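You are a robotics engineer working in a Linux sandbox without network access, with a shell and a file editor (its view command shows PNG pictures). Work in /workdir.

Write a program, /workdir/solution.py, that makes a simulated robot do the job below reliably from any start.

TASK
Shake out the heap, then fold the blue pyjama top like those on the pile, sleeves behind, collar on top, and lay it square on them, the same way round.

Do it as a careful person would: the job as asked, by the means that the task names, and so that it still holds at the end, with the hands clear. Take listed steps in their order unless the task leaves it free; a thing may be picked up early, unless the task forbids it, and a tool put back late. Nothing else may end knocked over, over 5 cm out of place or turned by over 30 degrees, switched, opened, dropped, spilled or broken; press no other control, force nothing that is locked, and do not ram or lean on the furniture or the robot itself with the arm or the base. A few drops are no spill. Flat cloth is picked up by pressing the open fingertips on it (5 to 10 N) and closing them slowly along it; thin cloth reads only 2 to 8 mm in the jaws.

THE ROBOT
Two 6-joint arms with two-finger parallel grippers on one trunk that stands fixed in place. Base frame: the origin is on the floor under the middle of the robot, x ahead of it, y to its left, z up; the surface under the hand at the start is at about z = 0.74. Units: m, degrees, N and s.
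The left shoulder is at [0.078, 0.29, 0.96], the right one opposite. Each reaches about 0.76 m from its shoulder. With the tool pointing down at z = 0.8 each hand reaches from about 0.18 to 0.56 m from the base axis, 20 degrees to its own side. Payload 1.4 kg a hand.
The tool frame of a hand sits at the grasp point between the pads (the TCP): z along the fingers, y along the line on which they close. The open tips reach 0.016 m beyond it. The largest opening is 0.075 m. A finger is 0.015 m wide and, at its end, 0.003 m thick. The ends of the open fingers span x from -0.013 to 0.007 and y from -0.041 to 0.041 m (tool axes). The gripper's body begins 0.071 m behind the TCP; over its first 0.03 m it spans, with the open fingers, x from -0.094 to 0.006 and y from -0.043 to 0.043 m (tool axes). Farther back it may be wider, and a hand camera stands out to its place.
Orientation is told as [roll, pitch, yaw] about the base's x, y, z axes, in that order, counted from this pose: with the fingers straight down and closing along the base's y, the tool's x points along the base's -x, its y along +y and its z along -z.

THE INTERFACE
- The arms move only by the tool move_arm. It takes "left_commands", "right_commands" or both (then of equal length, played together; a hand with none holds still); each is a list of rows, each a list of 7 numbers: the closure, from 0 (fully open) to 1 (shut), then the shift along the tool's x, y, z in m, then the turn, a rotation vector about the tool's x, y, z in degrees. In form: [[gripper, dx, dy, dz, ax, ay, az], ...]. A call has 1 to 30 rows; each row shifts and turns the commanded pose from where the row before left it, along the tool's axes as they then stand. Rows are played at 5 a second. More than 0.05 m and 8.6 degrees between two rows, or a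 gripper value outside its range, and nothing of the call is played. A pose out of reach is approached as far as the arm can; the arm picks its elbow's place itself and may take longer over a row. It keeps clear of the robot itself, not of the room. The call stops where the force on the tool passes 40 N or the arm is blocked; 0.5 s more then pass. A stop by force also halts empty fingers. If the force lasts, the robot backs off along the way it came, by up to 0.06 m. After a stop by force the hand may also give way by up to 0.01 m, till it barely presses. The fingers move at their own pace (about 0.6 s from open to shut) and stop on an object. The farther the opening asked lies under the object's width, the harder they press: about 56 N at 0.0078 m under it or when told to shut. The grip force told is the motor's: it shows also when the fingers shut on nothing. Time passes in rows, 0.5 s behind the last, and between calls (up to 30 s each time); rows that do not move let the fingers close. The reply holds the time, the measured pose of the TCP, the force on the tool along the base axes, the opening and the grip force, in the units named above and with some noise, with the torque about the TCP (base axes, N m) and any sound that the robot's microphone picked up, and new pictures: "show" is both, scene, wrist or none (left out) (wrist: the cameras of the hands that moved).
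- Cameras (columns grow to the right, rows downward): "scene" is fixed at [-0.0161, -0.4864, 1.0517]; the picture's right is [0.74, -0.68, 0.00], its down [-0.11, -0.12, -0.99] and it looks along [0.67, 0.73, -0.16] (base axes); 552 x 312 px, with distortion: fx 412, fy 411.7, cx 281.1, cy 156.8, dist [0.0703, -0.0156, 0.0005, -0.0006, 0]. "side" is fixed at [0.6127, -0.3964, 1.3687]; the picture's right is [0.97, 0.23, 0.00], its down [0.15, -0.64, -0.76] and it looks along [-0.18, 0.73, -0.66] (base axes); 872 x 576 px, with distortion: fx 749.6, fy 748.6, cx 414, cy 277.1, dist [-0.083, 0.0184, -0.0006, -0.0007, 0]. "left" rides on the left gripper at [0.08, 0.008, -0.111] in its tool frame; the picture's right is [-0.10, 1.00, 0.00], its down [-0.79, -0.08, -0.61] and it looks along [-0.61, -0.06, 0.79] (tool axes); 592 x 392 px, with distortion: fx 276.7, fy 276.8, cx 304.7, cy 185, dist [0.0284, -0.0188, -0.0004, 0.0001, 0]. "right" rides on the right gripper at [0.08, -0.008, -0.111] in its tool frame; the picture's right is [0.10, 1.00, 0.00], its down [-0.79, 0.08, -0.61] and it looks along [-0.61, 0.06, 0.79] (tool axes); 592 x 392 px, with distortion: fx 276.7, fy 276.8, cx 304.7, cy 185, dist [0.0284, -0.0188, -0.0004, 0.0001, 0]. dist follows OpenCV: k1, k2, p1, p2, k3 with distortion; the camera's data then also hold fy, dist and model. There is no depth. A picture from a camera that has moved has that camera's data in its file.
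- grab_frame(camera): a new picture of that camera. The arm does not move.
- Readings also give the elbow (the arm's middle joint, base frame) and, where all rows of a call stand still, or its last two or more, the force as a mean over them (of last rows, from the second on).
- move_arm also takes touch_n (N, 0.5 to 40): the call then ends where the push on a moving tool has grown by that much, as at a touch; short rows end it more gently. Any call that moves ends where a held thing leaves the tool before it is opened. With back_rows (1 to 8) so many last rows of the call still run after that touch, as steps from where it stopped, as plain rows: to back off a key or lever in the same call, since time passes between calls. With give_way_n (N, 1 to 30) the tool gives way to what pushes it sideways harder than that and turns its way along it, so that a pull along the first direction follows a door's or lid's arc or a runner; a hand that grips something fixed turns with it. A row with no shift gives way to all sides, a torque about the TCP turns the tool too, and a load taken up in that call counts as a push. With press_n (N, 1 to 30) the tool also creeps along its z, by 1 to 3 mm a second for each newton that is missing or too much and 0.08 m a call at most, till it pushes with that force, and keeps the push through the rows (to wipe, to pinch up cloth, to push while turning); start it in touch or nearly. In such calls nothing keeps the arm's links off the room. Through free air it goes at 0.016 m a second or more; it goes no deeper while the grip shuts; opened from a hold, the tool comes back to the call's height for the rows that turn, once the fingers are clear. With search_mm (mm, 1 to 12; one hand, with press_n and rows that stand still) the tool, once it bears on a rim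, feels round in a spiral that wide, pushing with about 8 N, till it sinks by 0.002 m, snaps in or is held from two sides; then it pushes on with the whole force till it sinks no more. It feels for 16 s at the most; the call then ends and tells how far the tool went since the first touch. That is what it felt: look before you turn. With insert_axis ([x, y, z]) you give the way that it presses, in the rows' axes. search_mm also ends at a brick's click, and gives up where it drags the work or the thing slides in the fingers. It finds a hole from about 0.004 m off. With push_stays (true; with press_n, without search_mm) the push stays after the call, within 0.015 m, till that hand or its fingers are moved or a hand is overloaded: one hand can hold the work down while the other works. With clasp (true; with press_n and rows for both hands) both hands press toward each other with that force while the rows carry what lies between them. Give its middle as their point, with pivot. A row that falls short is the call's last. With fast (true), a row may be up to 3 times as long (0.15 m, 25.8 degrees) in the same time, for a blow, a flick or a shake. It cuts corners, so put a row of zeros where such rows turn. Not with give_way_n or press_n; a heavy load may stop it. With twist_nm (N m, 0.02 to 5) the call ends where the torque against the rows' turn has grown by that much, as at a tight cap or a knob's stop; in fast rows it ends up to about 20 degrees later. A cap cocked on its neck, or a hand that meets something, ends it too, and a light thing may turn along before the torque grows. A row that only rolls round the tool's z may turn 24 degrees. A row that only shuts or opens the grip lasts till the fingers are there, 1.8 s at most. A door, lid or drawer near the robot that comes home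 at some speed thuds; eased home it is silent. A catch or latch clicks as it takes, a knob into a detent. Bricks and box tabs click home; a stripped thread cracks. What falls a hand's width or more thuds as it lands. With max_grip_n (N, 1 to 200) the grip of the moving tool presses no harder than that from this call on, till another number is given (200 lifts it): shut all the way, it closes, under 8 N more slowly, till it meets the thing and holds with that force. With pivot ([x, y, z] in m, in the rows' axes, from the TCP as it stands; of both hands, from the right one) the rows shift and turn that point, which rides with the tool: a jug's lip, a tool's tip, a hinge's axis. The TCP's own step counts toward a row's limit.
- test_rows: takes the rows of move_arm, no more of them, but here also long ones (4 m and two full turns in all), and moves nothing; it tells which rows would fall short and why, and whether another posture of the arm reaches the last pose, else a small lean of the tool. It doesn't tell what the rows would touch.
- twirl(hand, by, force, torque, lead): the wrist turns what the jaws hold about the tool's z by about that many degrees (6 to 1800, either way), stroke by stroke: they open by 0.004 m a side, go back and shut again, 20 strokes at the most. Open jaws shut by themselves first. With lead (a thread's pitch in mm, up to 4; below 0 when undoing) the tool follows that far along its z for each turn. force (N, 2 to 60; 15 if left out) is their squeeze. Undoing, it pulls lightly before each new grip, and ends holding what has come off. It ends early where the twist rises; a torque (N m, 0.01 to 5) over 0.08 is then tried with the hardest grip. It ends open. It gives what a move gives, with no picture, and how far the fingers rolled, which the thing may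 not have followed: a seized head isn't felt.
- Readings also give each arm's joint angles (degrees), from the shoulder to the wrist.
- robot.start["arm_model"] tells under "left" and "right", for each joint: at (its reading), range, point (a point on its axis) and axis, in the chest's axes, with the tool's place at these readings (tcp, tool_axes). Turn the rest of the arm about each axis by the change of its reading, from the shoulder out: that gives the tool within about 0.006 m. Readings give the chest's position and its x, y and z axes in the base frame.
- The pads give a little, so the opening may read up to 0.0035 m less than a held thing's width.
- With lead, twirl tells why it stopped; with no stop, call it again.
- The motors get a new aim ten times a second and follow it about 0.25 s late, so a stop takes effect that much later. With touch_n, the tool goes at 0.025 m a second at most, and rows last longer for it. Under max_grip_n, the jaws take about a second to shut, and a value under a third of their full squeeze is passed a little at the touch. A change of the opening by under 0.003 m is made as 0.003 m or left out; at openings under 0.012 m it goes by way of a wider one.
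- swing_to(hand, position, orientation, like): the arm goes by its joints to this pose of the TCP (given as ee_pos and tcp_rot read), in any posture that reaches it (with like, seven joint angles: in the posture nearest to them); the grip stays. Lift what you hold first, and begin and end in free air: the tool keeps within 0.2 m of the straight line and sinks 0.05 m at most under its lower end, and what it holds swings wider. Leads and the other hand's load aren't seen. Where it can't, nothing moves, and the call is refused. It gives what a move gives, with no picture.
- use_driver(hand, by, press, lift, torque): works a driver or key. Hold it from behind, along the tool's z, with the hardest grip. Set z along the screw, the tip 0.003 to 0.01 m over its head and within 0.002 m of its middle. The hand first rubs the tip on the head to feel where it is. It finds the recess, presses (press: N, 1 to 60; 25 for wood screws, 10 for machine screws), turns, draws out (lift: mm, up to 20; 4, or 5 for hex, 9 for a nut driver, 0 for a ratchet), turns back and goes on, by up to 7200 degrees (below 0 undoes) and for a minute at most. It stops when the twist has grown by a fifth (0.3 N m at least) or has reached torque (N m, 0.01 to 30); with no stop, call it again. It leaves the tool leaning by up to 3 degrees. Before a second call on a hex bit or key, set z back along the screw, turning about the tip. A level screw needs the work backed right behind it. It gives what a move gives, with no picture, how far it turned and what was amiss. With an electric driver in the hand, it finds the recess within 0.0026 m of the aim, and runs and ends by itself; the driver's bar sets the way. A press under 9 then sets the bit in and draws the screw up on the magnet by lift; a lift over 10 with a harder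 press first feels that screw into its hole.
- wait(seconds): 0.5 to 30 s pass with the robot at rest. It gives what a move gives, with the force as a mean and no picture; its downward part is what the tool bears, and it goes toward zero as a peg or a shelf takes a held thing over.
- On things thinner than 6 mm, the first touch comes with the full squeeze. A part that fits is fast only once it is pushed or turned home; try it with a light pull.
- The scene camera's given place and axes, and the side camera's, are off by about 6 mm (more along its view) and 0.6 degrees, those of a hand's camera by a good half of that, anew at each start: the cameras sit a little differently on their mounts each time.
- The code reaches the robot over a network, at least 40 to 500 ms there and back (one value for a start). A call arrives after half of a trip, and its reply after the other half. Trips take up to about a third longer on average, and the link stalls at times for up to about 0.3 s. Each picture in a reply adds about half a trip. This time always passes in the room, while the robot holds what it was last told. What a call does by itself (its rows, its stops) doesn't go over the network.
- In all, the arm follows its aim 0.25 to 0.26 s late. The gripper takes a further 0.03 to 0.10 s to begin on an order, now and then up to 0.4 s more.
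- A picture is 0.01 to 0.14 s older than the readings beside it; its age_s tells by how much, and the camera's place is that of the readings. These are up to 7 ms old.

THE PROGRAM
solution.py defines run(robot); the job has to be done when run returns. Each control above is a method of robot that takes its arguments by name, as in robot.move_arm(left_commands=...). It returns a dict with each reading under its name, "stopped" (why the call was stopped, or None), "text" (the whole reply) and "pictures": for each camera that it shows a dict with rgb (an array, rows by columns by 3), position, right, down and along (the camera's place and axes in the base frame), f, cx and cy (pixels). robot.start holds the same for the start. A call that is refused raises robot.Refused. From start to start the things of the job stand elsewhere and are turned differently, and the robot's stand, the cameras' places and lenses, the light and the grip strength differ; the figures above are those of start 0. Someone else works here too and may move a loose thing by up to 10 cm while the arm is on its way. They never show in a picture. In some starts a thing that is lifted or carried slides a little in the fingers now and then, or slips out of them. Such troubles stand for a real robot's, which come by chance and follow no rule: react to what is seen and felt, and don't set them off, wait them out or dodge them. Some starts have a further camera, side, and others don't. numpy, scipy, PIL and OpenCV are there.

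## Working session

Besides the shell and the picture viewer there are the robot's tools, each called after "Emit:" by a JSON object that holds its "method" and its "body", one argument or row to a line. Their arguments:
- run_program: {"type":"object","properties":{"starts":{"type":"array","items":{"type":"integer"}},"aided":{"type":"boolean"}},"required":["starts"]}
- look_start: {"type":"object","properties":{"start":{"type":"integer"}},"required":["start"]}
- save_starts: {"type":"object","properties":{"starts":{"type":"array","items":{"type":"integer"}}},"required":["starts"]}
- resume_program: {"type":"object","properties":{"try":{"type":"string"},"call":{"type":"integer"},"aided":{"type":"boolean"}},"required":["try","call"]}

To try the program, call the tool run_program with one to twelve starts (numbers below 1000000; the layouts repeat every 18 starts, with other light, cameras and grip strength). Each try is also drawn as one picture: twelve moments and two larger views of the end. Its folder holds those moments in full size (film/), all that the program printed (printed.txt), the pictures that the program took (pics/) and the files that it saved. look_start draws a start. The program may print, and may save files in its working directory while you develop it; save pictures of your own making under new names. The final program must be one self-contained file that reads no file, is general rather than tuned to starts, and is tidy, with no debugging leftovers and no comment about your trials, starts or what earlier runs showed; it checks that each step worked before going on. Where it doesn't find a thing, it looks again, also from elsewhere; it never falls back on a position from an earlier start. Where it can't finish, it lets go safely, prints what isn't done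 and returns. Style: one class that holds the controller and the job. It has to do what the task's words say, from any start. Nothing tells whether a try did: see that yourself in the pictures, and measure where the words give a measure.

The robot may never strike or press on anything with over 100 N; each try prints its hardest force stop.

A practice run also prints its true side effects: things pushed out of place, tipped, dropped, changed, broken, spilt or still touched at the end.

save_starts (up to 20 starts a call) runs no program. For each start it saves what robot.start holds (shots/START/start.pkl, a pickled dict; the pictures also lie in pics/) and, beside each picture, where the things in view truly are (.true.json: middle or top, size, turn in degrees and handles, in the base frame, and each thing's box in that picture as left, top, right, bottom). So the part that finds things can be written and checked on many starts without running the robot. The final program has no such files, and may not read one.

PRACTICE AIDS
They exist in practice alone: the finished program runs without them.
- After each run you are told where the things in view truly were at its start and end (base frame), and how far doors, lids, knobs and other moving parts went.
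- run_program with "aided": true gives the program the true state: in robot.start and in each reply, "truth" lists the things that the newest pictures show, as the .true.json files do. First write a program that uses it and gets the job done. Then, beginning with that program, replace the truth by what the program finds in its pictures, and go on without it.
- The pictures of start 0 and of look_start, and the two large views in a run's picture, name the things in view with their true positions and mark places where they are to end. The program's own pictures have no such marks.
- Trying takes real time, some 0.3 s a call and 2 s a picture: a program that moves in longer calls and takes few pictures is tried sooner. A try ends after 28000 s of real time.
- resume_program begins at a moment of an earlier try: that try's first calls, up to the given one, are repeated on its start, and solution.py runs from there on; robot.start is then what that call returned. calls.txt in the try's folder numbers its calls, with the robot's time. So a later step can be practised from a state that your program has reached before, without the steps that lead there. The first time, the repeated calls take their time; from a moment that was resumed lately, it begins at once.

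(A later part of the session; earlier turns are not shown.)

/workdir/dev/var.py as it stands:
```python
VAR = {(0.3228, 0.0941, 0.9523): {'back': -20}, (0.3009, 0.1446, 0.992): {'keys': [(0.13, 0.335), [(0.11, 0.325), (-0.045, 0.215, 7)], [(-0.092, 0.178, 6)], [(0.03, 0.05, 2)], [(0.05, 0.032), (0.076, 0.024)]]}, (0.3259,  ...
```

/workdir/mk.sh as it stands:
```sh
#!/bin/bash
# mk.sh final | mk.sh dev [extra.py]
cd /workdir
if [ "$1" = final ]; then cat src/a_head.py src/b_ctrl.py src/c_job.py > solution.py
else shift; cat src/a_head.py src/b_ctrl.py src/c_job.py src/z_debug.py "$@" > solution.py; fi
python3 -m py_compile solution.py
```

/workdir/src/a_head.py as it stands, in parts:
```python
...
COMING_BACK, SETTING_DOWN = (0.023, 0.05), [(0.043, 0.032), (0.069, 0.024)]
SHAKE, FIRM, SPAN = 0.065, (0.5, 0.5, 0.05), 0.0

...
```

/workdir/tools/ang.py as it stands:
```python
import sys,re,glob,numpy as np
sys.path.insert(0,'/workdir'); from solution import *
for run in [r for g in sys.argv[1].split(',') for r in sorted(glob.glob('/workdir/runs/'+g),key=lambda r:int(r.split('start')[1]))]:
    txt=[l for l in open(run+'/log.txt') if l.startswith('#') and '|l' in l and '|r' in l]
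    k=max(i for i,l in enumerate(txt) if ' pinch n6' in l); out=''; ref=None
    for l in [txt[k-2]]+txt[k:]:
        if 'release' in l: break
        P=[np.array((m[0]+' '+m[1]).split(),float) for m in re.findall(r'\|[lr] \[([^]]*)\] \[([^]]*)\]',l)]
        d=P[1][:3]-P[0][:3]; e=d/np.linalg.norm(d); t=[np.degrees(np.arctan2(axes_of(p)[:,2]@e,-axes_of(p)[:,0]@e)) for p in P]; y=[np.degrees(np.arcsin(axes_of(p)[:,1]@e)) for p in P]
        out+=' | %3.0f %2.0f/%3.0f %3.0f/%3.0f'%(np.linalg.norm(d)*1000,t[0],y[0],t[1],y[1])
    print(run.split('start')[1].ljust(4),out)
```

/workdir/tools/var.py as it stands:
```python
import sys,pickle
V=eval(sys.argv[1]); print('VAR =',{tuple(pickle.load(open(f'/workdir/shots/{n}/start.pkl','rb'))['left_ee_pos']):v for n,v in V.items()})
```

```bash
cd /workdir && sed -i 's/SHAKE, FIRM, SPAN = 0.065, (0.5, 0.5, 0.05), 0.0/SHAKE, FIRM, SPAN = 0.065, (0.45, 0.26, 0.09), 0.0/' src/a_head.py && python3 - <<'EOF' > dev/spec.txt
old={'FIRM':(0.4,0.12,0.1)}; sk={'ON_LEFT_FOLD':{'left':(0.24,0.094,30),'right':(0.392,0.085,2)}}
print({9:{},11:{},17:old,19:{},23:old,24:{},1002:old,18:sk,4:{**old,**sk},8:sk,16:old,21:sk})
EOF
python3 tools/var.py "$(cat dev/spec.txt)" > dev/var.py && ./mk.sh dev dev/var.py && python3 tools/dry.py $(seq 1 18) > tmp/dry.txt; grep "=====\|STRAIN\|WALLS\|Not done" tmp/dry.txt | cut -c1-150 | sed 's/ e\[[^]]*\] F[-0-9]* w[0-9.]*//g' | paste -sd' ' | sed 's/=====/\n/g'; python3 - <<'EOF'
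import re
for blk in open('/workdir/tmp/dry.txt').read().split('=====')[1:]:
    L=[l for l in blk.split('\n') if '|l' in l and '|r' in l]; k=max(i for i,l in enumerate(L) if ' pinch n6' in l)
    print(blk.split()[0].ljust(3),' | '.join(' '.join('%3.0f/%3.0f'%tuple(map(float,m.split()[1:])) for m in re.findall(r'\] \[([^]]*)\] e',l)) for l in [L[k]]+L[k+3:k+9]))
EOF
```

```text
 1 WALLS far/left/right [0.027 0.093 0.126] time 120 
 2 WALLS far/left/right [0.028 0.116 0.096] time 127 
 3 WALLS far/left/right [0.028 0.139 0.098] time 121 
 4 WALLS far/left/right [0.028 0.078 0.06 ] time 126 
 5 WALLS far/left/right [0.029 0.077 0.123] time 125 
 6 WALLS far/left/right [0.027 0.176 0.061] time 120 
 7 WALLS far/left/right [0.029 0.129 0.094] time 122 
 8 WALLS far/left/right [0.058 0.127 0.091] time 124 
 9 WALLS far/left/right [0.051 0.131 0.121] time 126 
 10 WALLS far/left/right [0.037 0.131 0.114] time 122 
 11 WALLS far/left/right [0.044 0.142 0.095] time 127 
 12 WALLS far/left/right [0.027 0.111 0.028] time 124 
 13 WALLS far/left/right [0.04  0.146 0.085] time 128 
 14 WALLS far/left/right [0.028 0.036 0.116] time 127 
 15 WALLS far/left/right [0.028 0.168 0.129] time 126 
 16 WALLS far/left/right [0.029 0.075 0.051] time 127 
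 17 WALLS far/left/right [0.028 0.211 0.063] time 93 
 18 WALLS far/left/right [0.073 0.188 0.026] time 125
1    36/  0   2/ -0 |  39/-15   2/ 28 |  36/-42  13/ 35 |  36/-50   5/ 25 |  34/-58   5/ 22 |  34/-51   2/  5 |  36/-51   2/  2
2    30/ -0 -10/  0 |  34/ -5 -10/ 27 |  30/-41   5/ 62 |  30/-53  12/ 14 |  30/-52   7/ 18 |  30/-50   1/ -0 |  30/-50   6/-10
3    36/  0   2/  0 |  39/-15   2/ 28 |  36/-43  15/ 32 |  36/-50   5/ 26 |  32/-64   6/ 18 |  31/-50   2/  4 |  34/-50   2/  2
4    36/  0   0/  0 |  41/-12  -1/ 27 |  37/-43  17/ 45 |  36/-50   9/ 15 |  36/-50   5/ 15 |  36/-50   1/  3 |  36/-50   5/  3
5    34/ -0  -0/ -0 |  37/-12   0/ 27 |  34/-41  10/ 46 |  34/-50   7/ 18 |  33/-54   4/ 18 |  34/-51   0/  4 |  34/-50  -0/  2
6    36/ -0   2/  0 |  39/-15   2/ 28 |  36/-43  11/ 40 |  32/-55   7/ 28 |  29/-74   7/ 24 |  30/-42   2/  5 |  23/-35   1/  4
7    36/  0   2/ -0 |  39/-15   2/ 28 |  36/-43  15/ 33 |  33/-55   7/ 29 |  29/-73   7/ 27 |  30/-42   2/  6 |  22/-31   1/  7
8    32/  0  -4/  0 |  35/ -4  -4/ 26 |  32/-42  17/ 30 |  31/-51   6/ 26 |  24/-64   4/ 27 |  28/-46  -4/  3 |  23/-44  -4/  2
9    30/ -0 -10/  0 |  34/ -5 -10/ 27 |  30/-41   3/ 65 |  30/-46  11/ 17 |  30/-49   7/ 17 |  30/-50  -2/  2 |  30/-50  -3/ 10
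10   34/ -0   0/  0 |  37/-12   0/ 27 |  34/-42  16/ 38 |  34/-50   7/ 22 |  32/-55   4/ 20 |  34/-51   0/  4 |  34/-51  -0/  2
11   30/  0 -10/  0 |  34/ -5 -10/ 27 |  32/-46  -1/ 77 |  30/-47  13/ 27 |  32/-51  11/ 12 |  30/-50   1/ 20 |  30/-50   0/ 25
12   36/ -0   2/  0 |  39/-15   2/ 28 |  36/-43  18/ 29 |  36/-50   5/ 26 |  32/-64   6/ 25 |  31/-50   2/  5 |  34/-50   2/  3
13   30/ -0 -10/  0 |  34/ -5 -10/ 27 |  30/-42   5/ 66 |  30/-49  12/ 22 |  27/-59  10/ 17 |  30/-52  -5/  7 |  30/-51  -5/  8
14   30/  0 -10/  0 |  34/ -5 -10/ 27 |  31/-44   3/ 62 |  30/-55  11/ 12 |  30/-51   5/ 18 |  30/-50  -4/  4 |  30/-50   4/ -4
15   30/ -0 -10/  0 |  34/ -5 -10/ 27 |  30/-41   6/ 62 |  30/-48  12/ 16 |  30/-52   8/ 17 |  30/-50  -3/  9 |  30/-50   1/  2
16   30/  0 -20/  0 |  36/ -8 -20/ 26 |  31/-42  13/ 36 |  30/-49   5/ 12 |  20/-58   1/ 15 |  28/-51 -12/ 15 |  28/-50  -7/ 12
17   32/ -0  -2/ -0 |  37/ -9  -2/ 27 |  38/-47  18/ 35 |  32/-50   6/ 11 |  33/-50  13/ -6 |  32/-50   0/ -1 |  32/-50  -1/ -0
18   30/  0  -6/  0 |  33/  1  -6/ 26 |  30/-41   7/ 59 |  30/-41  11/ 13 |  30/-55   7/  8 |  30/-51  -5/  2 |  30/-50  -4/  4
```

Emit:
{"method": "run_program", "body": {
  "starts": [9,11,17,19,23,24,1002,18,4,8,16,21],
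  "aided": true
}}

```text
start 9: the program ran to its end; ended at 177 s after 99 calls; force stops 0; side effects: none; picture: runs/019_start9/film.png
truly, at the start (base frame, m): blue pyjama top middle [0.499, 0.022, 0.742], its own corners (two of the hem, then the upper outer ends) [[0.268, 0.19, 0.742], [0.267, -0.143, 0.742], [0.612, -0.231, 0.743], [0.615, 0.274, 0.743]], the middle of its top edge [0.702, 0.021, 0.742], 100% lying open; folded green pyjama top middle [0.49, -0.398, 0.771], turned -87.0 degrees; folded red pyjama top middle [0.489, -0.394, 0.75], turned -90.0 degrees
truly, at the end (base frame, m): blue pyjama top middle [0.467, -0.389, 0.795], its own corners (two of the hem, then the upper outer ends) [[0.57, -0.334, 0.783], [0.556, -0.386, 0.783], [0.475, -0.334, 0.783], [0.509, -0.409, 0.795]], the middle of its top edge [0.578, -0.383, 0.785], 27% lying open; folded green pyjama top middle [0.485, -0.386, 0.771], turned -84.0 degrees; folded red pyjama top middle [0.484, -0.381, 0.75], turned -83.0 degrees; bathroom door lever middle [0.089, -0.719, 1.021], turned to -0.0 degrees (shut 0.0, open 40.0)
truly, parts that move: bathroom door lever turns from 0 (shut) to 40 (open) degrees: -0 at the start, -0 to -0 on the way, -0 at the end
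Not done: the blue top is on the pile, but does not lie square on it
real 1756

start 11: the program ran to its end; ended at 168 s after 99 calls; force stops 0; side effects: none; picture: runs/019_start11/film.png
truly, at the start (base frame, m): blue pyjama top middle [0.506, 0.033, 0.742], its own corners (two of the hem, then the upper outer ends) [[0.271, 0.194, 0.742], [0.278, -0.139, 0.742], [0.626, -0.217, 0.743], [0.613, 0.287, 0.741]], the middle of its top edge [0.709, 0.037, 0.742], 100% lying open; folded green pyjama top middle [0.513, -0.405, 0.771], turned -100.0 degrees; folded red pyjama top middle [0.511, -0.405, 0.75], turned -103.0 degrees
truly, at the end (base frame, m): blue pyjama top middle [0.48, -0.394, 0.794], its own corners (two of the hem, then the upper outer ends) [[0.596, -0.37, 0.783], [0.565, -0.4, 0.783], [0.497, -0.338, 0.783], [0.506, -0.445, 0.791]], the middle of its top edge [0.591, -0.408, 0.786], 26% lying open; folded green pyjama top middle [0.502, -0.399, 0.771], turned -98.0 degrees; folded red pyjama top middle [0.498, -0.408, 0.75], turned -98.0 degrees; bathroom door lever middle [0.088, -0.719, 1.021], turned to -0.0 degrees (shut 0.0, open 40.0)
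truly, parts that move: bathroom door lever turns from 0 (shut) to 40 (open) degrees: -0 at the start, -0 to -0 on the way, -0 at the end
Not done: the blue top is on the pile, but does not lie square on it
real 1783

start 17: the program ran to its end; ended at 137 s after 86 calls; force stops 0; side effects: none; picture: runs/019_start17/film.png
truly, at the start (base frame, m): blue pyjama top middle [0.45, 0.125, 0.742], its own corners (two of the hem, then the upper outer ends) [[0.222, 0.295, 0.742], [0.216, -0.038, 0.742], [0.56, -0.13, 0.743], [0.569, 0.375, 0.743]], the middle of its top edge [0.653, 0.121, 0.742], 100% lying open; folded green pyjama top middle [0.417, -0.326, 0.771], turned -123.0 degrees; folded red pyjama top middle [0.415, -0.318, 0.75], turned -125.0 degrees
truly, at the end (base frame, m): blue pyjama top middle [0.404, -0.319, 0.796], its own corners (two of the hem, then the upper outer ends) [[0.495, -0.355, 0.783], [0.486, -0.373, 0.783], [0.447, -0.285, 0.783], [0.396, -0.375, 0.797]], the middle of its top edge [0.502, -0.37, 0.795], 25% lying open; folded green pyjama top middle [0.417, -0.325, 0.771], turned -124.0 degrees; folded red pyjama top middle [0.415, -0.317, 0.75], turned -126.0 degrees
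Not done: the blue top is on the pile, but does not lie square on it
real 1560

start 19: the program ran to its end; ended at 175 s after 108 calls; force stops 0; side effects: none; picture: runs/019_start19/film.png
truly, at the start (base frame, m): blue pyjama top middle [0.414, -0.014, 0.742], its own corners (two of the hem, then the upper outer ends) [[0.175, 0.141, 0.742], [0.191, -0.191, 0.742], [0.541, -0.26, 0.743], [0.516, 0.244, 0.742]], the middle of its top edge [0.617, -0.004, 0.742], 100% lying open; folded green pyjama top middle [0.366, -0.41, 0.771], turned -111.0 degrees; folded red pyjama top middle [0.364, -0.403, 0.75], turned -114.0 degrees
truly, at the end (base frame, m): blue pyjama top middle [0.342, -0.409, 0.797], its own corners (two of the hem, then the upper outer ends) [[0.455, -0.415, 0.783], [0.437, -0.417, 0.784], [0.377, -0.311, 0.784], [0.393, -0.442, 0.791]], the middle of its top edge [0.426, -0.484, 0.789], 25% lying open; folded green pyjama top middle [0.364, -0.4, 0.771], turned -112.0 degrees; folded red pyjama top middle [0.36, -0.399, 0.75], turned -115.0 degrees
truly, parts that move: bathroom door lever turns from 0 (shut) to 40 (open) degrees: -0 at the start, -0 to -0 on the way, -0 at the end
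Not done: the blue top is on the pile, but does not lie square on it
real 1810

start 23: the program ran to its end; ended at 190 s after 103 calls; force stops 0; side effects: none; picture: runs/019_start23/film.png
truly, at the start (base frame, m): blue pyjama top middle [0.447, -0.032, 0.742], its own corners (two of the hem, then the upper outer ends) [[0.217, 0.136, 0.742], [0.214, -0.197, 0.742], [0.56, -0.286, 0.743], [0.564, 0.219, 0.743]], the middle of its top edge [0.65, -0.034, 0.742], 100% lying open; folded green pyjama top middle [0.446, -0.448, 0.771], turned -86.0 degrees; folded red pyjama top middle [0.446, -0.443, 0.75], turned -89.0 degrees
truly, at the end (base frame, m): blue pyjama top middle [0.409, -0.434, 0.796], its own corners (two of the hem, then the upper outer ends) [[0.512, -0.405, 0.783], [0.503, -0.441, 0.783], [0.443, -0.375, 0.783], [0.442, -0.471, 0.791]], the middle of its top edge [0.516, -0.449, 0.79], 26% lying open; folded green pyjama top middle [0.428, -0.443, 0.771], turned -90.0 degrees; folded red pyjama top middle [0.433, -0.449, 0.75], turned -93.0 degrees
Not done: the blue top is on the pile, but does not lie square on it
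real 1860

start 24: the program ran to its end; ended at 190 s after 105 calls; force stops 0; side effects: none; picture: runs/019_start24/film.png
truly, at the start (base frame, m): blue pyjama top middle [0.409, 0.086, 0.742], its own corners (two of the hem, then the upper outer ends) [[0.17, 0.242, 0.742], [0.186, -0.091, 0.742], [0.536, -0.161, 0.743], [0.512, 0.344, 0.743]], the middle of its top edge [0.612, 0.096, 0.742], 100% lying open; folded green pyjama top middle [0.333, -0.392, 0.771], turned -86.0 degrees; folded red pyjama top middle [0.333, -0.386, 0.75], turned -89.0 degrees
truly, at the end (base frame, m): blue pyjama top middle [0.321, -0.396, 0.794], its own corners (two of the hem, then the upper outer ends) [[0.431, -0.351, 0.783], [0.421, -0.411, 0.783], [0.352, -0.35, 0.783], [0.353, -0.435, 0.791]], the middle of its top edge [0.428, -0.385, 0.794], 27% lying open; folded green pyjama top middle [0.339, -0.39, 0.771], turned -86.0 degrees; folded red pyjama top middle [0.341, -0.393, 0.75], turned -90.0 degrees
truly, parts that move: bathroom door lever turns from 0 (shut) to 40 (open) degrees: -0 at the start, -0 to -0 on the way, -0 at the end
real 1862

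start 1002: the program ran to its end; ended at 184 s after 109 calls; force stops 1, the hardest at 40 N; side effects: none; picture: runs/019_start1002/film.png
truly, at the start (base frame, m): blue pyjama top middle [0.411, 0.009, 0.742], its own corners (two of the hem, then the upper outer ends) [[0.187, 0.185, 0.742], [0.173, -0.148, 0.742], [0.515, -0.248, 0.743], [0.536, 0.256, 0.743]], the middle of its top edge [0.614, 0.0, 0.742], 100% lying open; folded green pyjama top middle [0.338, -0.496, 0.771], turned -100.0 degrees; folded red pyjama top middle [0.337, -0.497, 0.75], turned -102.0 degrees
truly, at the end (base frame, m): blue pyjama top middle [0.332, -0.489, 0.797], its own corners (two of the hem, then the upper outer ends) [[0.429, -0.461, 0.783], [0.432, -0.48, 0.783], [0.339, -0.444, 0.783], [0.347, -0.513, 0.797]], the middle of its top edge [0.435, -0.518, 0.791], 25% lying open; folded green pyjama top middle [0.342, -0.492, 0.771], turned -96.0 degrees; folded red pyjama top middle [0.337, -0.497, 0.75], turned -97.0 degrees
real 1754

start 18: the program ran to its end; ended at 178 s after 99 calls; force stops 0; side effects: none; picture: runs/019_start18/film.png
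truly, at the start (base frame, m): blue pyjama top middle [0.513, 0.102, 0.742], its own corners (two of the hem, then the upper outer ends) [[0.283, 0.27, 0.742], [0.28, -0.063, 0.742], [0.626, -0.151, 0.743], [0.63, 0.353, 0.743]], the middle of its top edge [0.716, 0.1, 0.742], 100% lying open; folded green pyjama top middle [0.441, -0.406, 0.771], turned -83.0 degrees; folded red pyjama top middle [0.441, -0.399, 0.75], turned -86.0 degrees
truly, at the end (base frame, m): blue pyjama top middle [0.441, -0.405, 0.795], its own corners (two of the hem, then the upper outer ends) [[0.546, -0.367, 0.783], [0.554, -0.416, 0.783], [0.472, -0.35, 0.782], [0.484, -0.445, 0.791]], the middle of its top edge [0.542, -0.38, 0.795], 26% lying open; folded green pyjama top middle [0.45, -0.398, 0.771], turned -78.0 degrees; folded red pyjama top middle [0.45, -0.395, 0.75], turned -79.0 degrees; bathroom door lever middle [0.088, -0.719, 1.021], turned to -0.0 degrees (shut 0.0, open 40.0)
truly, parts that move: bathroom door lever turns from 0 (shut) to 40 (open) degrees: -0 at the start, -0 to -0 on the way, -0 at the end
real 1793

start 4: the program ran to its end; ended at 182 s after 99 calls; force stops 0; side effects: none; picture: runs/019_start4/film.png
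truly, at the start (base frame, m): blue pyjama top middle [0.451, -0.032, 0.742], its own corners (two of the hem, then the upper outer ends) [[0.223, 0.139, 0.742], [0.216, -0.194, 0.742], [0.56, -0.287, 0.743], [0.571, 0.218, 0.743]], the middle of its top edge [0.654, -0.037, 0.742], 100% lying open; folded green pyjama top middle [0.454, -0.495, 0.771], turned -110.0 degrees; folded red pyjama top middle [0.452, -0.489, 0.75], turned -112.0 degrees
truly, at the end (base frame, m): blue pyjama top middle [0.424, -0.466, 0.794], its own corners (two of the hem, then the upper outer ends) [[0.535, -0.474, 0.783], [0.511, -0.506, 0.783], [0.462, -0.415, 0.783], [0.445, -0.501, 0.791]], the middle of its top edge [0.525, -0.516, 0.791], 27% lying open; folded green pyjama top middle [0.437, -0.48, 0.771], turned -113.0 degrees; folded red pyjama top middle [0.432, -0.48, 0.75], turned -113.0 degrees
real 1843

start 8: the program ran to its end; ended at 191 s after 106 calls; force stops 0; side effects: none; picture: runs/019_start8/film.png
truly, at the start (base frame, m): blue pyjama top middle [0.46, 0.018, 0.742], its own corners (two of the hem, then the upper outer ends) [[0.23, 0.186, 0.742], [0.227, -0.147, 0.742], [0.573, -0.235, 0.743], [0.577, 0.269, 0.743]], the middle of its top edge [0.663, 0.016, 0.742], 100% lying open; folded green pyjama top middle [0.364, -0.424, 0.771], turned -82.0 degrees; folded red pyjama top middle [0.364, -0.416, 0.75], turned -84.0 degrees
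truly, at the end (base frame, m): blue pyjama top middle [0.354, -0.425, 0.794], its own corners (two of the hem, then the upper outer ends) [[0.447, -0.379, 0.783], [0.461, -0.418, 0.783], [0.391, -0.365, 0.782], [0.38, -0.461, 0.791]], the middle of its top edge [0.458, -0.396, 0.791], 27% lying open; folded green pyjama top middle [0.373, -0.42, 0.771], turned -77.0 degrees; folded red pyjama top middle [0.374, -0.416, 0.75], turned -80.0 degrees
real 1865

start 16: the program ran to its end; ended at 192 s after 103 calls; force stops 0; side effects: none; picture: runs/019_start16/film.png
truly, at the start (base frame, m): blue pyjama top middle [0.403, -0.03, 0.742], its own corners (two of the hem, then the upper outer ends) [[0.172, 0.137, 0.742], [0.171, -0.196, 0.742], [0.517, -0.283, 0.743], [0.518, 0.222, 0.743]], the middle of its top edge [0.606, -0.031, 0.742], 100% lying open; folded green pyjama top middle [0.337, -0.51, 0.771], turned -102.0 degrees; folded red pyjama top middle [0.335, -0.51, 0.75], turned -104.0 degrees
truly, at the end (base frame, m): blue pyjama top middle [0.311, -0.493, 0.795], its own corners (two of the hem, then the upper outer ends) [[0.43, -0.507, 0.783], [0.405, -0.535, 0.783], [0.357, -0.433, 0.783], [0.31, -0.534, 0.794]], the middle of its top edge [0.402, -0.541, 0.792], 25% lying open; folded green pyjama top middle [0.324, -0.499, 0.771], turned -110.0 degrees; folded red pyjama top middle [0.318, -0.5, 0.75], turned -111.0 degrees
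real 1883

start 21: the program ran to its end; ended at 139 s after 98 calls; force stops 0; side effects: pyjama pile was pushed out of place; picture: runs/019_start21/film.png
truly, at the start (base frame, m): blue pyjama top middle [0.418, 0.044, 0.742], its own corners (two of the hem, then the upper outer ends) [[0.191, 0.216, 0.742], [0.182, -0.117, 0.742], [0.526, -0.212, 0.743], [0.539, 0.293, 0.743]], the middle of its top edge [0.621, 0.038, 0.742], 100% lying open; folded green pyjama top middle [0.365, -0.395, 0.771], turned -97.0 degrees; folded red pyjama top middle [0.363, -0.398, 0.75], turned -100.0 degrees
truly, at the end (base frame, m): blue pyjama top middle [0.358, -0.325, 0.796], its own corners (two of the hem, then the upper outer ends) [[0.456, -0.321, 0.783], [0.468, -0.346, 0.785], [0.421, -0.249, 0.787], [0.378, -0.358, 0.79]], the middle of its top edge [0.463, -0.361, 0.792], 24% lying open; folded green pyjama top middle [0.379, -0.302, 0.771], turned -103.0 degrees; folded red pyjama top middle [0.373, -0.314, 0.75], turned -104.0 degrees
Not done: the hands were stopped while they carried the blue top
real 1598
```

```bash
cd /workdir && python3 tools/top.py '019_*' laid; grep -H "STOP\|mismatch\|STRAIN" runs/019_*/log.txt | sed 's/runs.019_//; s/.log.txt//' | cut -c1-330 | grep -v "mismatch blue 0.0[0-3]"; grep -h "SEE blue.*z=0.794" runs/019_*/log.txt | cut -c1-200 | head -0; python3 tools/ang.py '019_*'
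```

```text
/workdir/runs/019_start21 none
start1002:#43 160s slide_pi n23 |r [ 0.362 -0.345  0.746] [64. -1.  3.] e[0. 0. 0.] F5 w0.0 STOP stopped in row 23 (right hand): the force on the tool passed its limit at 40 N (the readings are from after the stop); the commanded pose is now the measured one []
start16:#34 153s carry n5 |l [ 0.255 -0.384  0.963] [-13.  26. -60.] e[0. 0. 0.] F-1 w4.3 |r [ 0.4   -0.408  0.96 ] [-11.  36.  19.] e[0. 0. 0.] F2 w4.6 STOP None [('left hand out of reach, approached as far as the arm can', 'row 5 (row 5: the arm would meet the other arm; short by 0.008 m and 1.0 degrees)')]
start16:#46 188s look_ove n17 |l [ 0.314 -0.12   0.965] [-40.   8. -27.] e[0. 0. 0.] F-2 w0.0 |r [ 0.285 -0.471  0.972] [11. -5. -7.] e[0. 0. 0.] F-2 w0.0 STOP None [('left hand out of reach, approached as far as the arm can', 'row 12 (row 12: joint 4 at its end (1 is at the shoulder); short by 0.007 m and 0.0 degrees)')]
start17:   mismatch blue 0.088
start19:#35 141s carry n12 |l [ 0.293 -0.275  0.835] [-19.  34. -50.] e[0. 0. 0.] F-3 w3.5 |r [ 0.437 -0.315  0.832] [-19.  27.   4.] e[0. 0. 0.] F1 w4.4 STOP None [('left hand out of reach, approached as far as the arm can', "row 12 (row 12: the arm would meet the robot's body; short by 0.007 m and 0.0 degrees)")]
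start19:#37 144s carry n4 |l [ 0.293 -0.266  0.834] [-20.  33. -50.] e[0. 0. 0.] F-2 w3.5 |r [ 0.439 -0.306  0.823] [-18.  27.   3.] e[0. 0. 0.] F1 w4.4 STOP None [('left hand out of reach, approached as far as the arm can', "row 1 (row 1: the arm would meet the robot's body; short by 0.014 m and 0.0 degrees)")]
start19:#38 146s carry n4 |l [ 0.294 -0.265  0.834] [-20.  33. -50.] e[0. 0. 0.] F-2 w3.5 |r [ 0.441 -0.299  0.819] [-18.  27.   3.] e[0. 0. 0.] F0 w4.4 STOP None [('left hand out of reach, approached as far as the arm can', "row 1 (row 1: the arm would meet the robot's body; short by 0.012 m and 0.0 degrees)")]
start19:#39 148s carry n4 |l [ 0.294 -0.265  0.834] [-20.  33. -50.] e[0. 0. 0.] F-2 w3.5 |r [ 0.444 -0.297  0.815] [-19.  27.   3.] e[0. 0. 0.] F1 w4.4 STOP None [('left hand out of reach, approached as far as the arm can', "row 1 (row 1: the arm would meet the robot's body; short by 0.013 m and 1.0 degrees)")]
start21:#35 128s carry n12 |l [ 0.285 -0.294  0.86 ] [-16.  36. -55.] e[0. 0. 0.] F-1 w5.0 |r [ 0.436 -0.325  0.852] [-15.   2.   7.] e[0. 0. 0.] F1 w6.2 STOP None [('left hand out of reach, approached as far as the arm can', "row 10 (row 10: the arm would meet the robot's body; short by 0.008 m and 1.0 degrees)")]
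start21:#36 129s carry n3 |l [ 0.285 -0.295  0.86 ] [-16.  36. -55.] e[0. 0. 0.] F-2 w5.0 |r [ 0.438 -0.319  0.844] [-15.   2.   6.] e[0. 0. 0.] F2 w6.2 STOP None [('left hand out of reach, approached as far as the arm can', "row 1 (row 1: the arm would meet the robot's body; short by 0.013 m and 2.0 degrees)")]
start21:#37 130s carry n3 |l [ 0.285 -0.295  0.86 ] [-16.  36. -55.] e[0. 0. 0.] F-1 w5.0 |r [ 0.439 -0.313  0.84 ] [-15.   2.   5.] e[0. 0. 0.] F2 w6.2 STOP None [('left hand out of reach, approached as far as the arm can', "row 1 (row 1: the arm would meet the robot's body; short by 0.013 m and 2.0 degrees)")]
start21:#38 131s carry n7 |l [ 0.285 -0.295  0.86 ] [-16.  36. -55.] e[0. 0. 0.] F-1 w5.0 |r [ 0.44  -0.31   0.834] [-15.   2.   5.] e[0. 0. 0.] F0 w6.2 STOP None [('left hand out of reach, approached as far as the arm can', "row 1 (row 1: the arm would meet the robot's body; short by 0.015 m and 2.0 degrees)")]
start21:#39 132s carry n7 |l [ 0.285 -0.294  0.86 ] [-16.  36. -55.] e[0. 0. 0.] F-2 w5.0 |r [ 0.441 -0.305  0.831] [-15.   2.   4.] e[0. 0. 0.] F1 w6.2 STOP None [('left hand out of reach, approached as far as the arm can', "row 1 (row 1: the arm would meet the robot's body; short by 0.013 m and 2.0 degrees)")]
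start21:#40 133s carry n7 |l [ 0.285 -0.294  0.86 ] [-16.  36. -55.] e[0. 0. 0.] F-1 w5.0 |r [ 0.441 -0.302  0.829] [-15.   2.   3.] e[0. 0. 0.] F1 w6.2 STOP None [('left hand out of reach, approached as far as the arm can', "row 1 (row 1: the arm would meet the robot's body; short by 0.013 m and 2.0 degrees)")]
start21:#41 134s let_go n2 |l [ 0.285 -0.294  0.86 ] [-16.  36. -55.] e[0. 0. 0.] F-1 w5.0 |r [ 0.442 -0.302  0.827] [-15.   2.   3.] e[0. 0. 0.] F2 w6.2 STOP None [('left hand out of reach, approached as far as the arm can', "row 1 (row 1: the arm would meet the robot's body; short by 0.018 m and 6.0 degrees)")]
start21:#42 135s let_go n2 |l [ 0.285 -0.294  0.86 ] [-16.  36. -55.] e[0. 0. 0.] F-2 w5.0 |r [ 0.442 -0.302  0.825] [-15.   2.   3.] e[0. 0. 0.] F2 w6.2 STOP None [('left hand out of reach, approached as far as the arm can', "row 1 (row 1: the arm would meet the robot's body; short by 0.018 m and 6.0 degrees)")]
start21:#43 136s let_go n2 |l [ 0.286 -0.294  0.86 ] [-16.  36. -55.] e[0. 0. 0.] F-1 w5.0 |r [ 0.442 -0.301  0.823] [-15.   2.   3.] e[0. 0. 0.] F2 w6.2 STOP None [('left hand out of reach, approached as far as the arm can', "row 1 (row 1: the arm would meet the robot's body; short by 0.017 m and 6.0 degrees)")]
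start23:#29 124s pinch n5 |l [0.494 0.132 0.747] [-80.  32.   0.] e[0. 0. 0.] F4 w10.9 T-0.05 |r [ 0.52  -0.009  0.752] [-79. -10.   0.] e[0. 0. 0.] F4 w12.1 T0.03 STOP stopped in row 4 (left hand): the held thing left the tool; the commanded pose is now the measured one []
start23:#36 154s carry n12 |l [ 0.302 -0.268  0.837] [ -5.  28. -52.] e[0. 0. 0.] F-2 w4.7 |r [ 0.452 -0.273  0.837] [-5. -8.  4.] e[0. 0. 0.] F1 w6.2 STOP None [('left hand out of reach, approached as far as the arm can', "row 12 (row 12: the arm would meet the robot's body; short by 0.007 m and 1.0 degrees)")]
start24:#35 152s carry n12 |l [ 0.261 -0.276  0.843] [ -2.  27. -53.] e[0. 0. 0.] F-3 w4.3 |r [ 0.418 -0.274  0.84 ] [-2. -6.  5.] e[0. 0. 0.] F0 w5.2 STOP None [('left hand out of reach, approached as far as the arm can', "row 11 (row 11: the arm would meet the robot's body; short by 0.004 m and 1.0 degrees)")]
start24:#36 154s carry n2 |l [ 0.261 -0.276  0.843] [ -2.  27. -53.] e[0. 0. 0.] F-2 w4.3 |r [ 0.418 -0.27   0.836] [-2. -6.  4.] e[0. 0. 0.] F1 w5.2 STOP None [('left hand out of reach, approached as far as the arm can', "row 1 (row 1: the arm would meet the robot's body; short by 0.009 m and 3.0 degrees)")]
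start24:#37 156s carry n2 |l [ 0.26  -0.276  0.843] [ -2.  27. -53.] e[0. 0. 0.] F-2 w4.3 |r [ 0.419 -0.269  0.834] [-2. -6.  4.] e[0. 0. 0.] F0 w5.2 STOP None [('left hand out of reach, approached as far as the arm can', "row 1 (row 1: the arm would meet the robot's body; short by 0.009 m and 3.0 degrees)")]
start8:#36 157s carry n5 |l [ 0.28  -0.247  0.824] [ -5.  24. -43.] e[0. 0. 0.] F-2 w5.0 |r [ 0.432 -0.254  0.82 ] [-4. -9.  3.] e[0. 0. 0.] F0 w5.2 STOP None [('left hand out of reach, approached as far as the arm can', "row 2 (row 2: the arm would meet the robot's body; short by 0.005 m and 2.0 degrees)")]
4     | 157 29/ -2  -6/ -2 | 155 29/ -3  -7/ -3 | 143 31/ -4  -9/ -4 | 159 31/ -3  -8/ -3 | 163 35/ -1 -11/  2 | 156 43/  0   3/  0 | 160 29/  2  10/  3 | 157 34/  1   6/  0 | 153 33/  1  -4/ -1 | 152 29/ -1  11/  2
8     | 158 31/ -3  -6/  2 | 154 31/ -3  -8/  1 | 143 34/ -5  -8/ -1 | 157 33/ -2  -8/  3 | 162 37/  3  -6/  3 | 163 34/ -2   5/ -1 | 154 19/  3  10/  6 | 150 16/  1   6/  3 | 151 24/  3  -6/  4 | 152 23/  3  -7/  1 | 151 20/  1  -8/  1
9     | 153 31/ -3  -8/  1 | 153 31/  0 -10/  3 | 140 32/ -0 -12/  3 | 155 32/ -0 -11/  4 | 161 38/  2 -11/  1 | 156 38/  1   1/  1 | 154 27/ -0   8/  4 | 151 33/  3   7/  1 | 150 30/  0  -6/  0 | 151 31/ -0  -6/ -0
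11    | 150 32/ -2  -8/ -3 | 151 27/  0 -16/ -1 | 138 29/ -1 -18/ -2 | 156 30/  0 -15/  0 | 158 38/  1 -12/  1 | 157 38/  1  -0/ -2 | 156 28/  3  11/  6 | 152 32/  1   9/  3 | 147 32/ -1  -0/  1 | 151 29/ -1  -0/  3
16    | 149 36/ -4  30/-44 | 149 35/ -1  28/-41 | 139 37/  0  28/-41 | 150 38/  0  30/-40 | 149 39/  1  24/ -1 | 149 41/  0  35/ -2 | 145 27/  2  36/  3 | 147 23/  3  38/  1 | 149 25/  3  39/ -3 | 150 34/  2  34/ -8 | 149 18/  3  27/ -1
17    | 150 36/ -3   1/ -2 | 152 39/  0   4/  0 | 143 41/ -0   3/ -1 | 157 40/  2   3/  1 | 161 39/  5   0/  4 | 164 39/  1   8/  0 | 155 32/  2   9/  3 | 150 37/  5  19/  1 | 149 38/ -1   4/ -2 | 153 35/  3   2/  2
18    | 153 29/ -8 -12/ -3 | 151 30/ -3 -13/  0 | 141 31/ -2 -15/  2 | 155 33/ -4 -12/  0 | 160 38/  3 -12/  1 | 163 34/  0   2/ -1 | 155 27/  0  11/  6 | 146 30/  6  13/  4 | 142 29/ -0  -6/  1 | 152 30/ -1  -6/ -0
19    | 149 31/ -2  27/-43 | 154 32/ -2  27/-42 | 142 32/  1  27/-39 | 150 34/ -3  26/-43 | 152 41/ -4  25/ -5 | 148 40/ -1  33/ -5 | 148 32/  0  31/  3 | 149 31/  4  33/  3 | 149 32/  3  28/  3 | 150 34/  1  28/  0 | 152 32/  6  31/  2 | 152 31/  9  33/  5 | 155 31/ 11  34/  7
21    | 151 35/ -6  -1/ -6 | 154 42/ -5   5/ -5 | 145 44/ -4   4/ -5 | 161 44/ -3   5/ -4 | 162 42/  2   3/  2 | 157 44/ -1  13/ -2 | 152 33/  0   5/  4 | 154 28/  4  10/  3 | 154 34/  5   5/  3 | 156 34/  9   9/  5 | 156 33/ 11  10/  8 | 158 33/ 14  12/  8 | 159 32/ 15  13/ 10 | 159 32/ 17  14/ 11 | 161 32/ 17  15/ 11 | 161 33/ 18  15/ 11 | 160 33/ 19  16/ 11
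23    | 156 29/ -1  -8/  0 | 153 29/ -0 -11/ -0 | 143 30/  0 -12/ -1 | 140 30/  0 -12/ -1 | 147 32/  1  -9/  0 | 149 40/  2  -8/  2 | 145 31/  1  16/  3 | 151 28/  0   9/  0 | 147 16/  2   5/  2 | 150 26/  2  -8/  3 | 150 31/  0  -7/  0 | 152 32/ -1  -9/ -1
24    | 154 30/ -2  -5/ -3 | 154 32/  0  -6/ -1 | 141 33/ -1  -7/ -2 | 158 34/  1  -4/  1 | 162 38/  1  -5/  3 | 160 36/ -2  13/ -1 | 148 14/  6  15/  8 | 157 14/ -0   6/  3 | 157 25/  3  -5/  3 | 157 25/  5  -3/  4 | 159 25/  5  -2/  4 | 154 22/  1  -6/  0
1002  | 156 30/  0 -15/ 13 | 153 29/ -1 -20/ 11 | 140 29/ -1 -22/ 10 | 161 32/  1 -19/ 13 | 165 40/  3 -17/  2 | 155 40/  0  16/ -4 | 155 19/  2   4/  5 | 155  7/  3   3/  3 | 155 23/  1 -16/  2 | 150 18/  2 -15/  0
```

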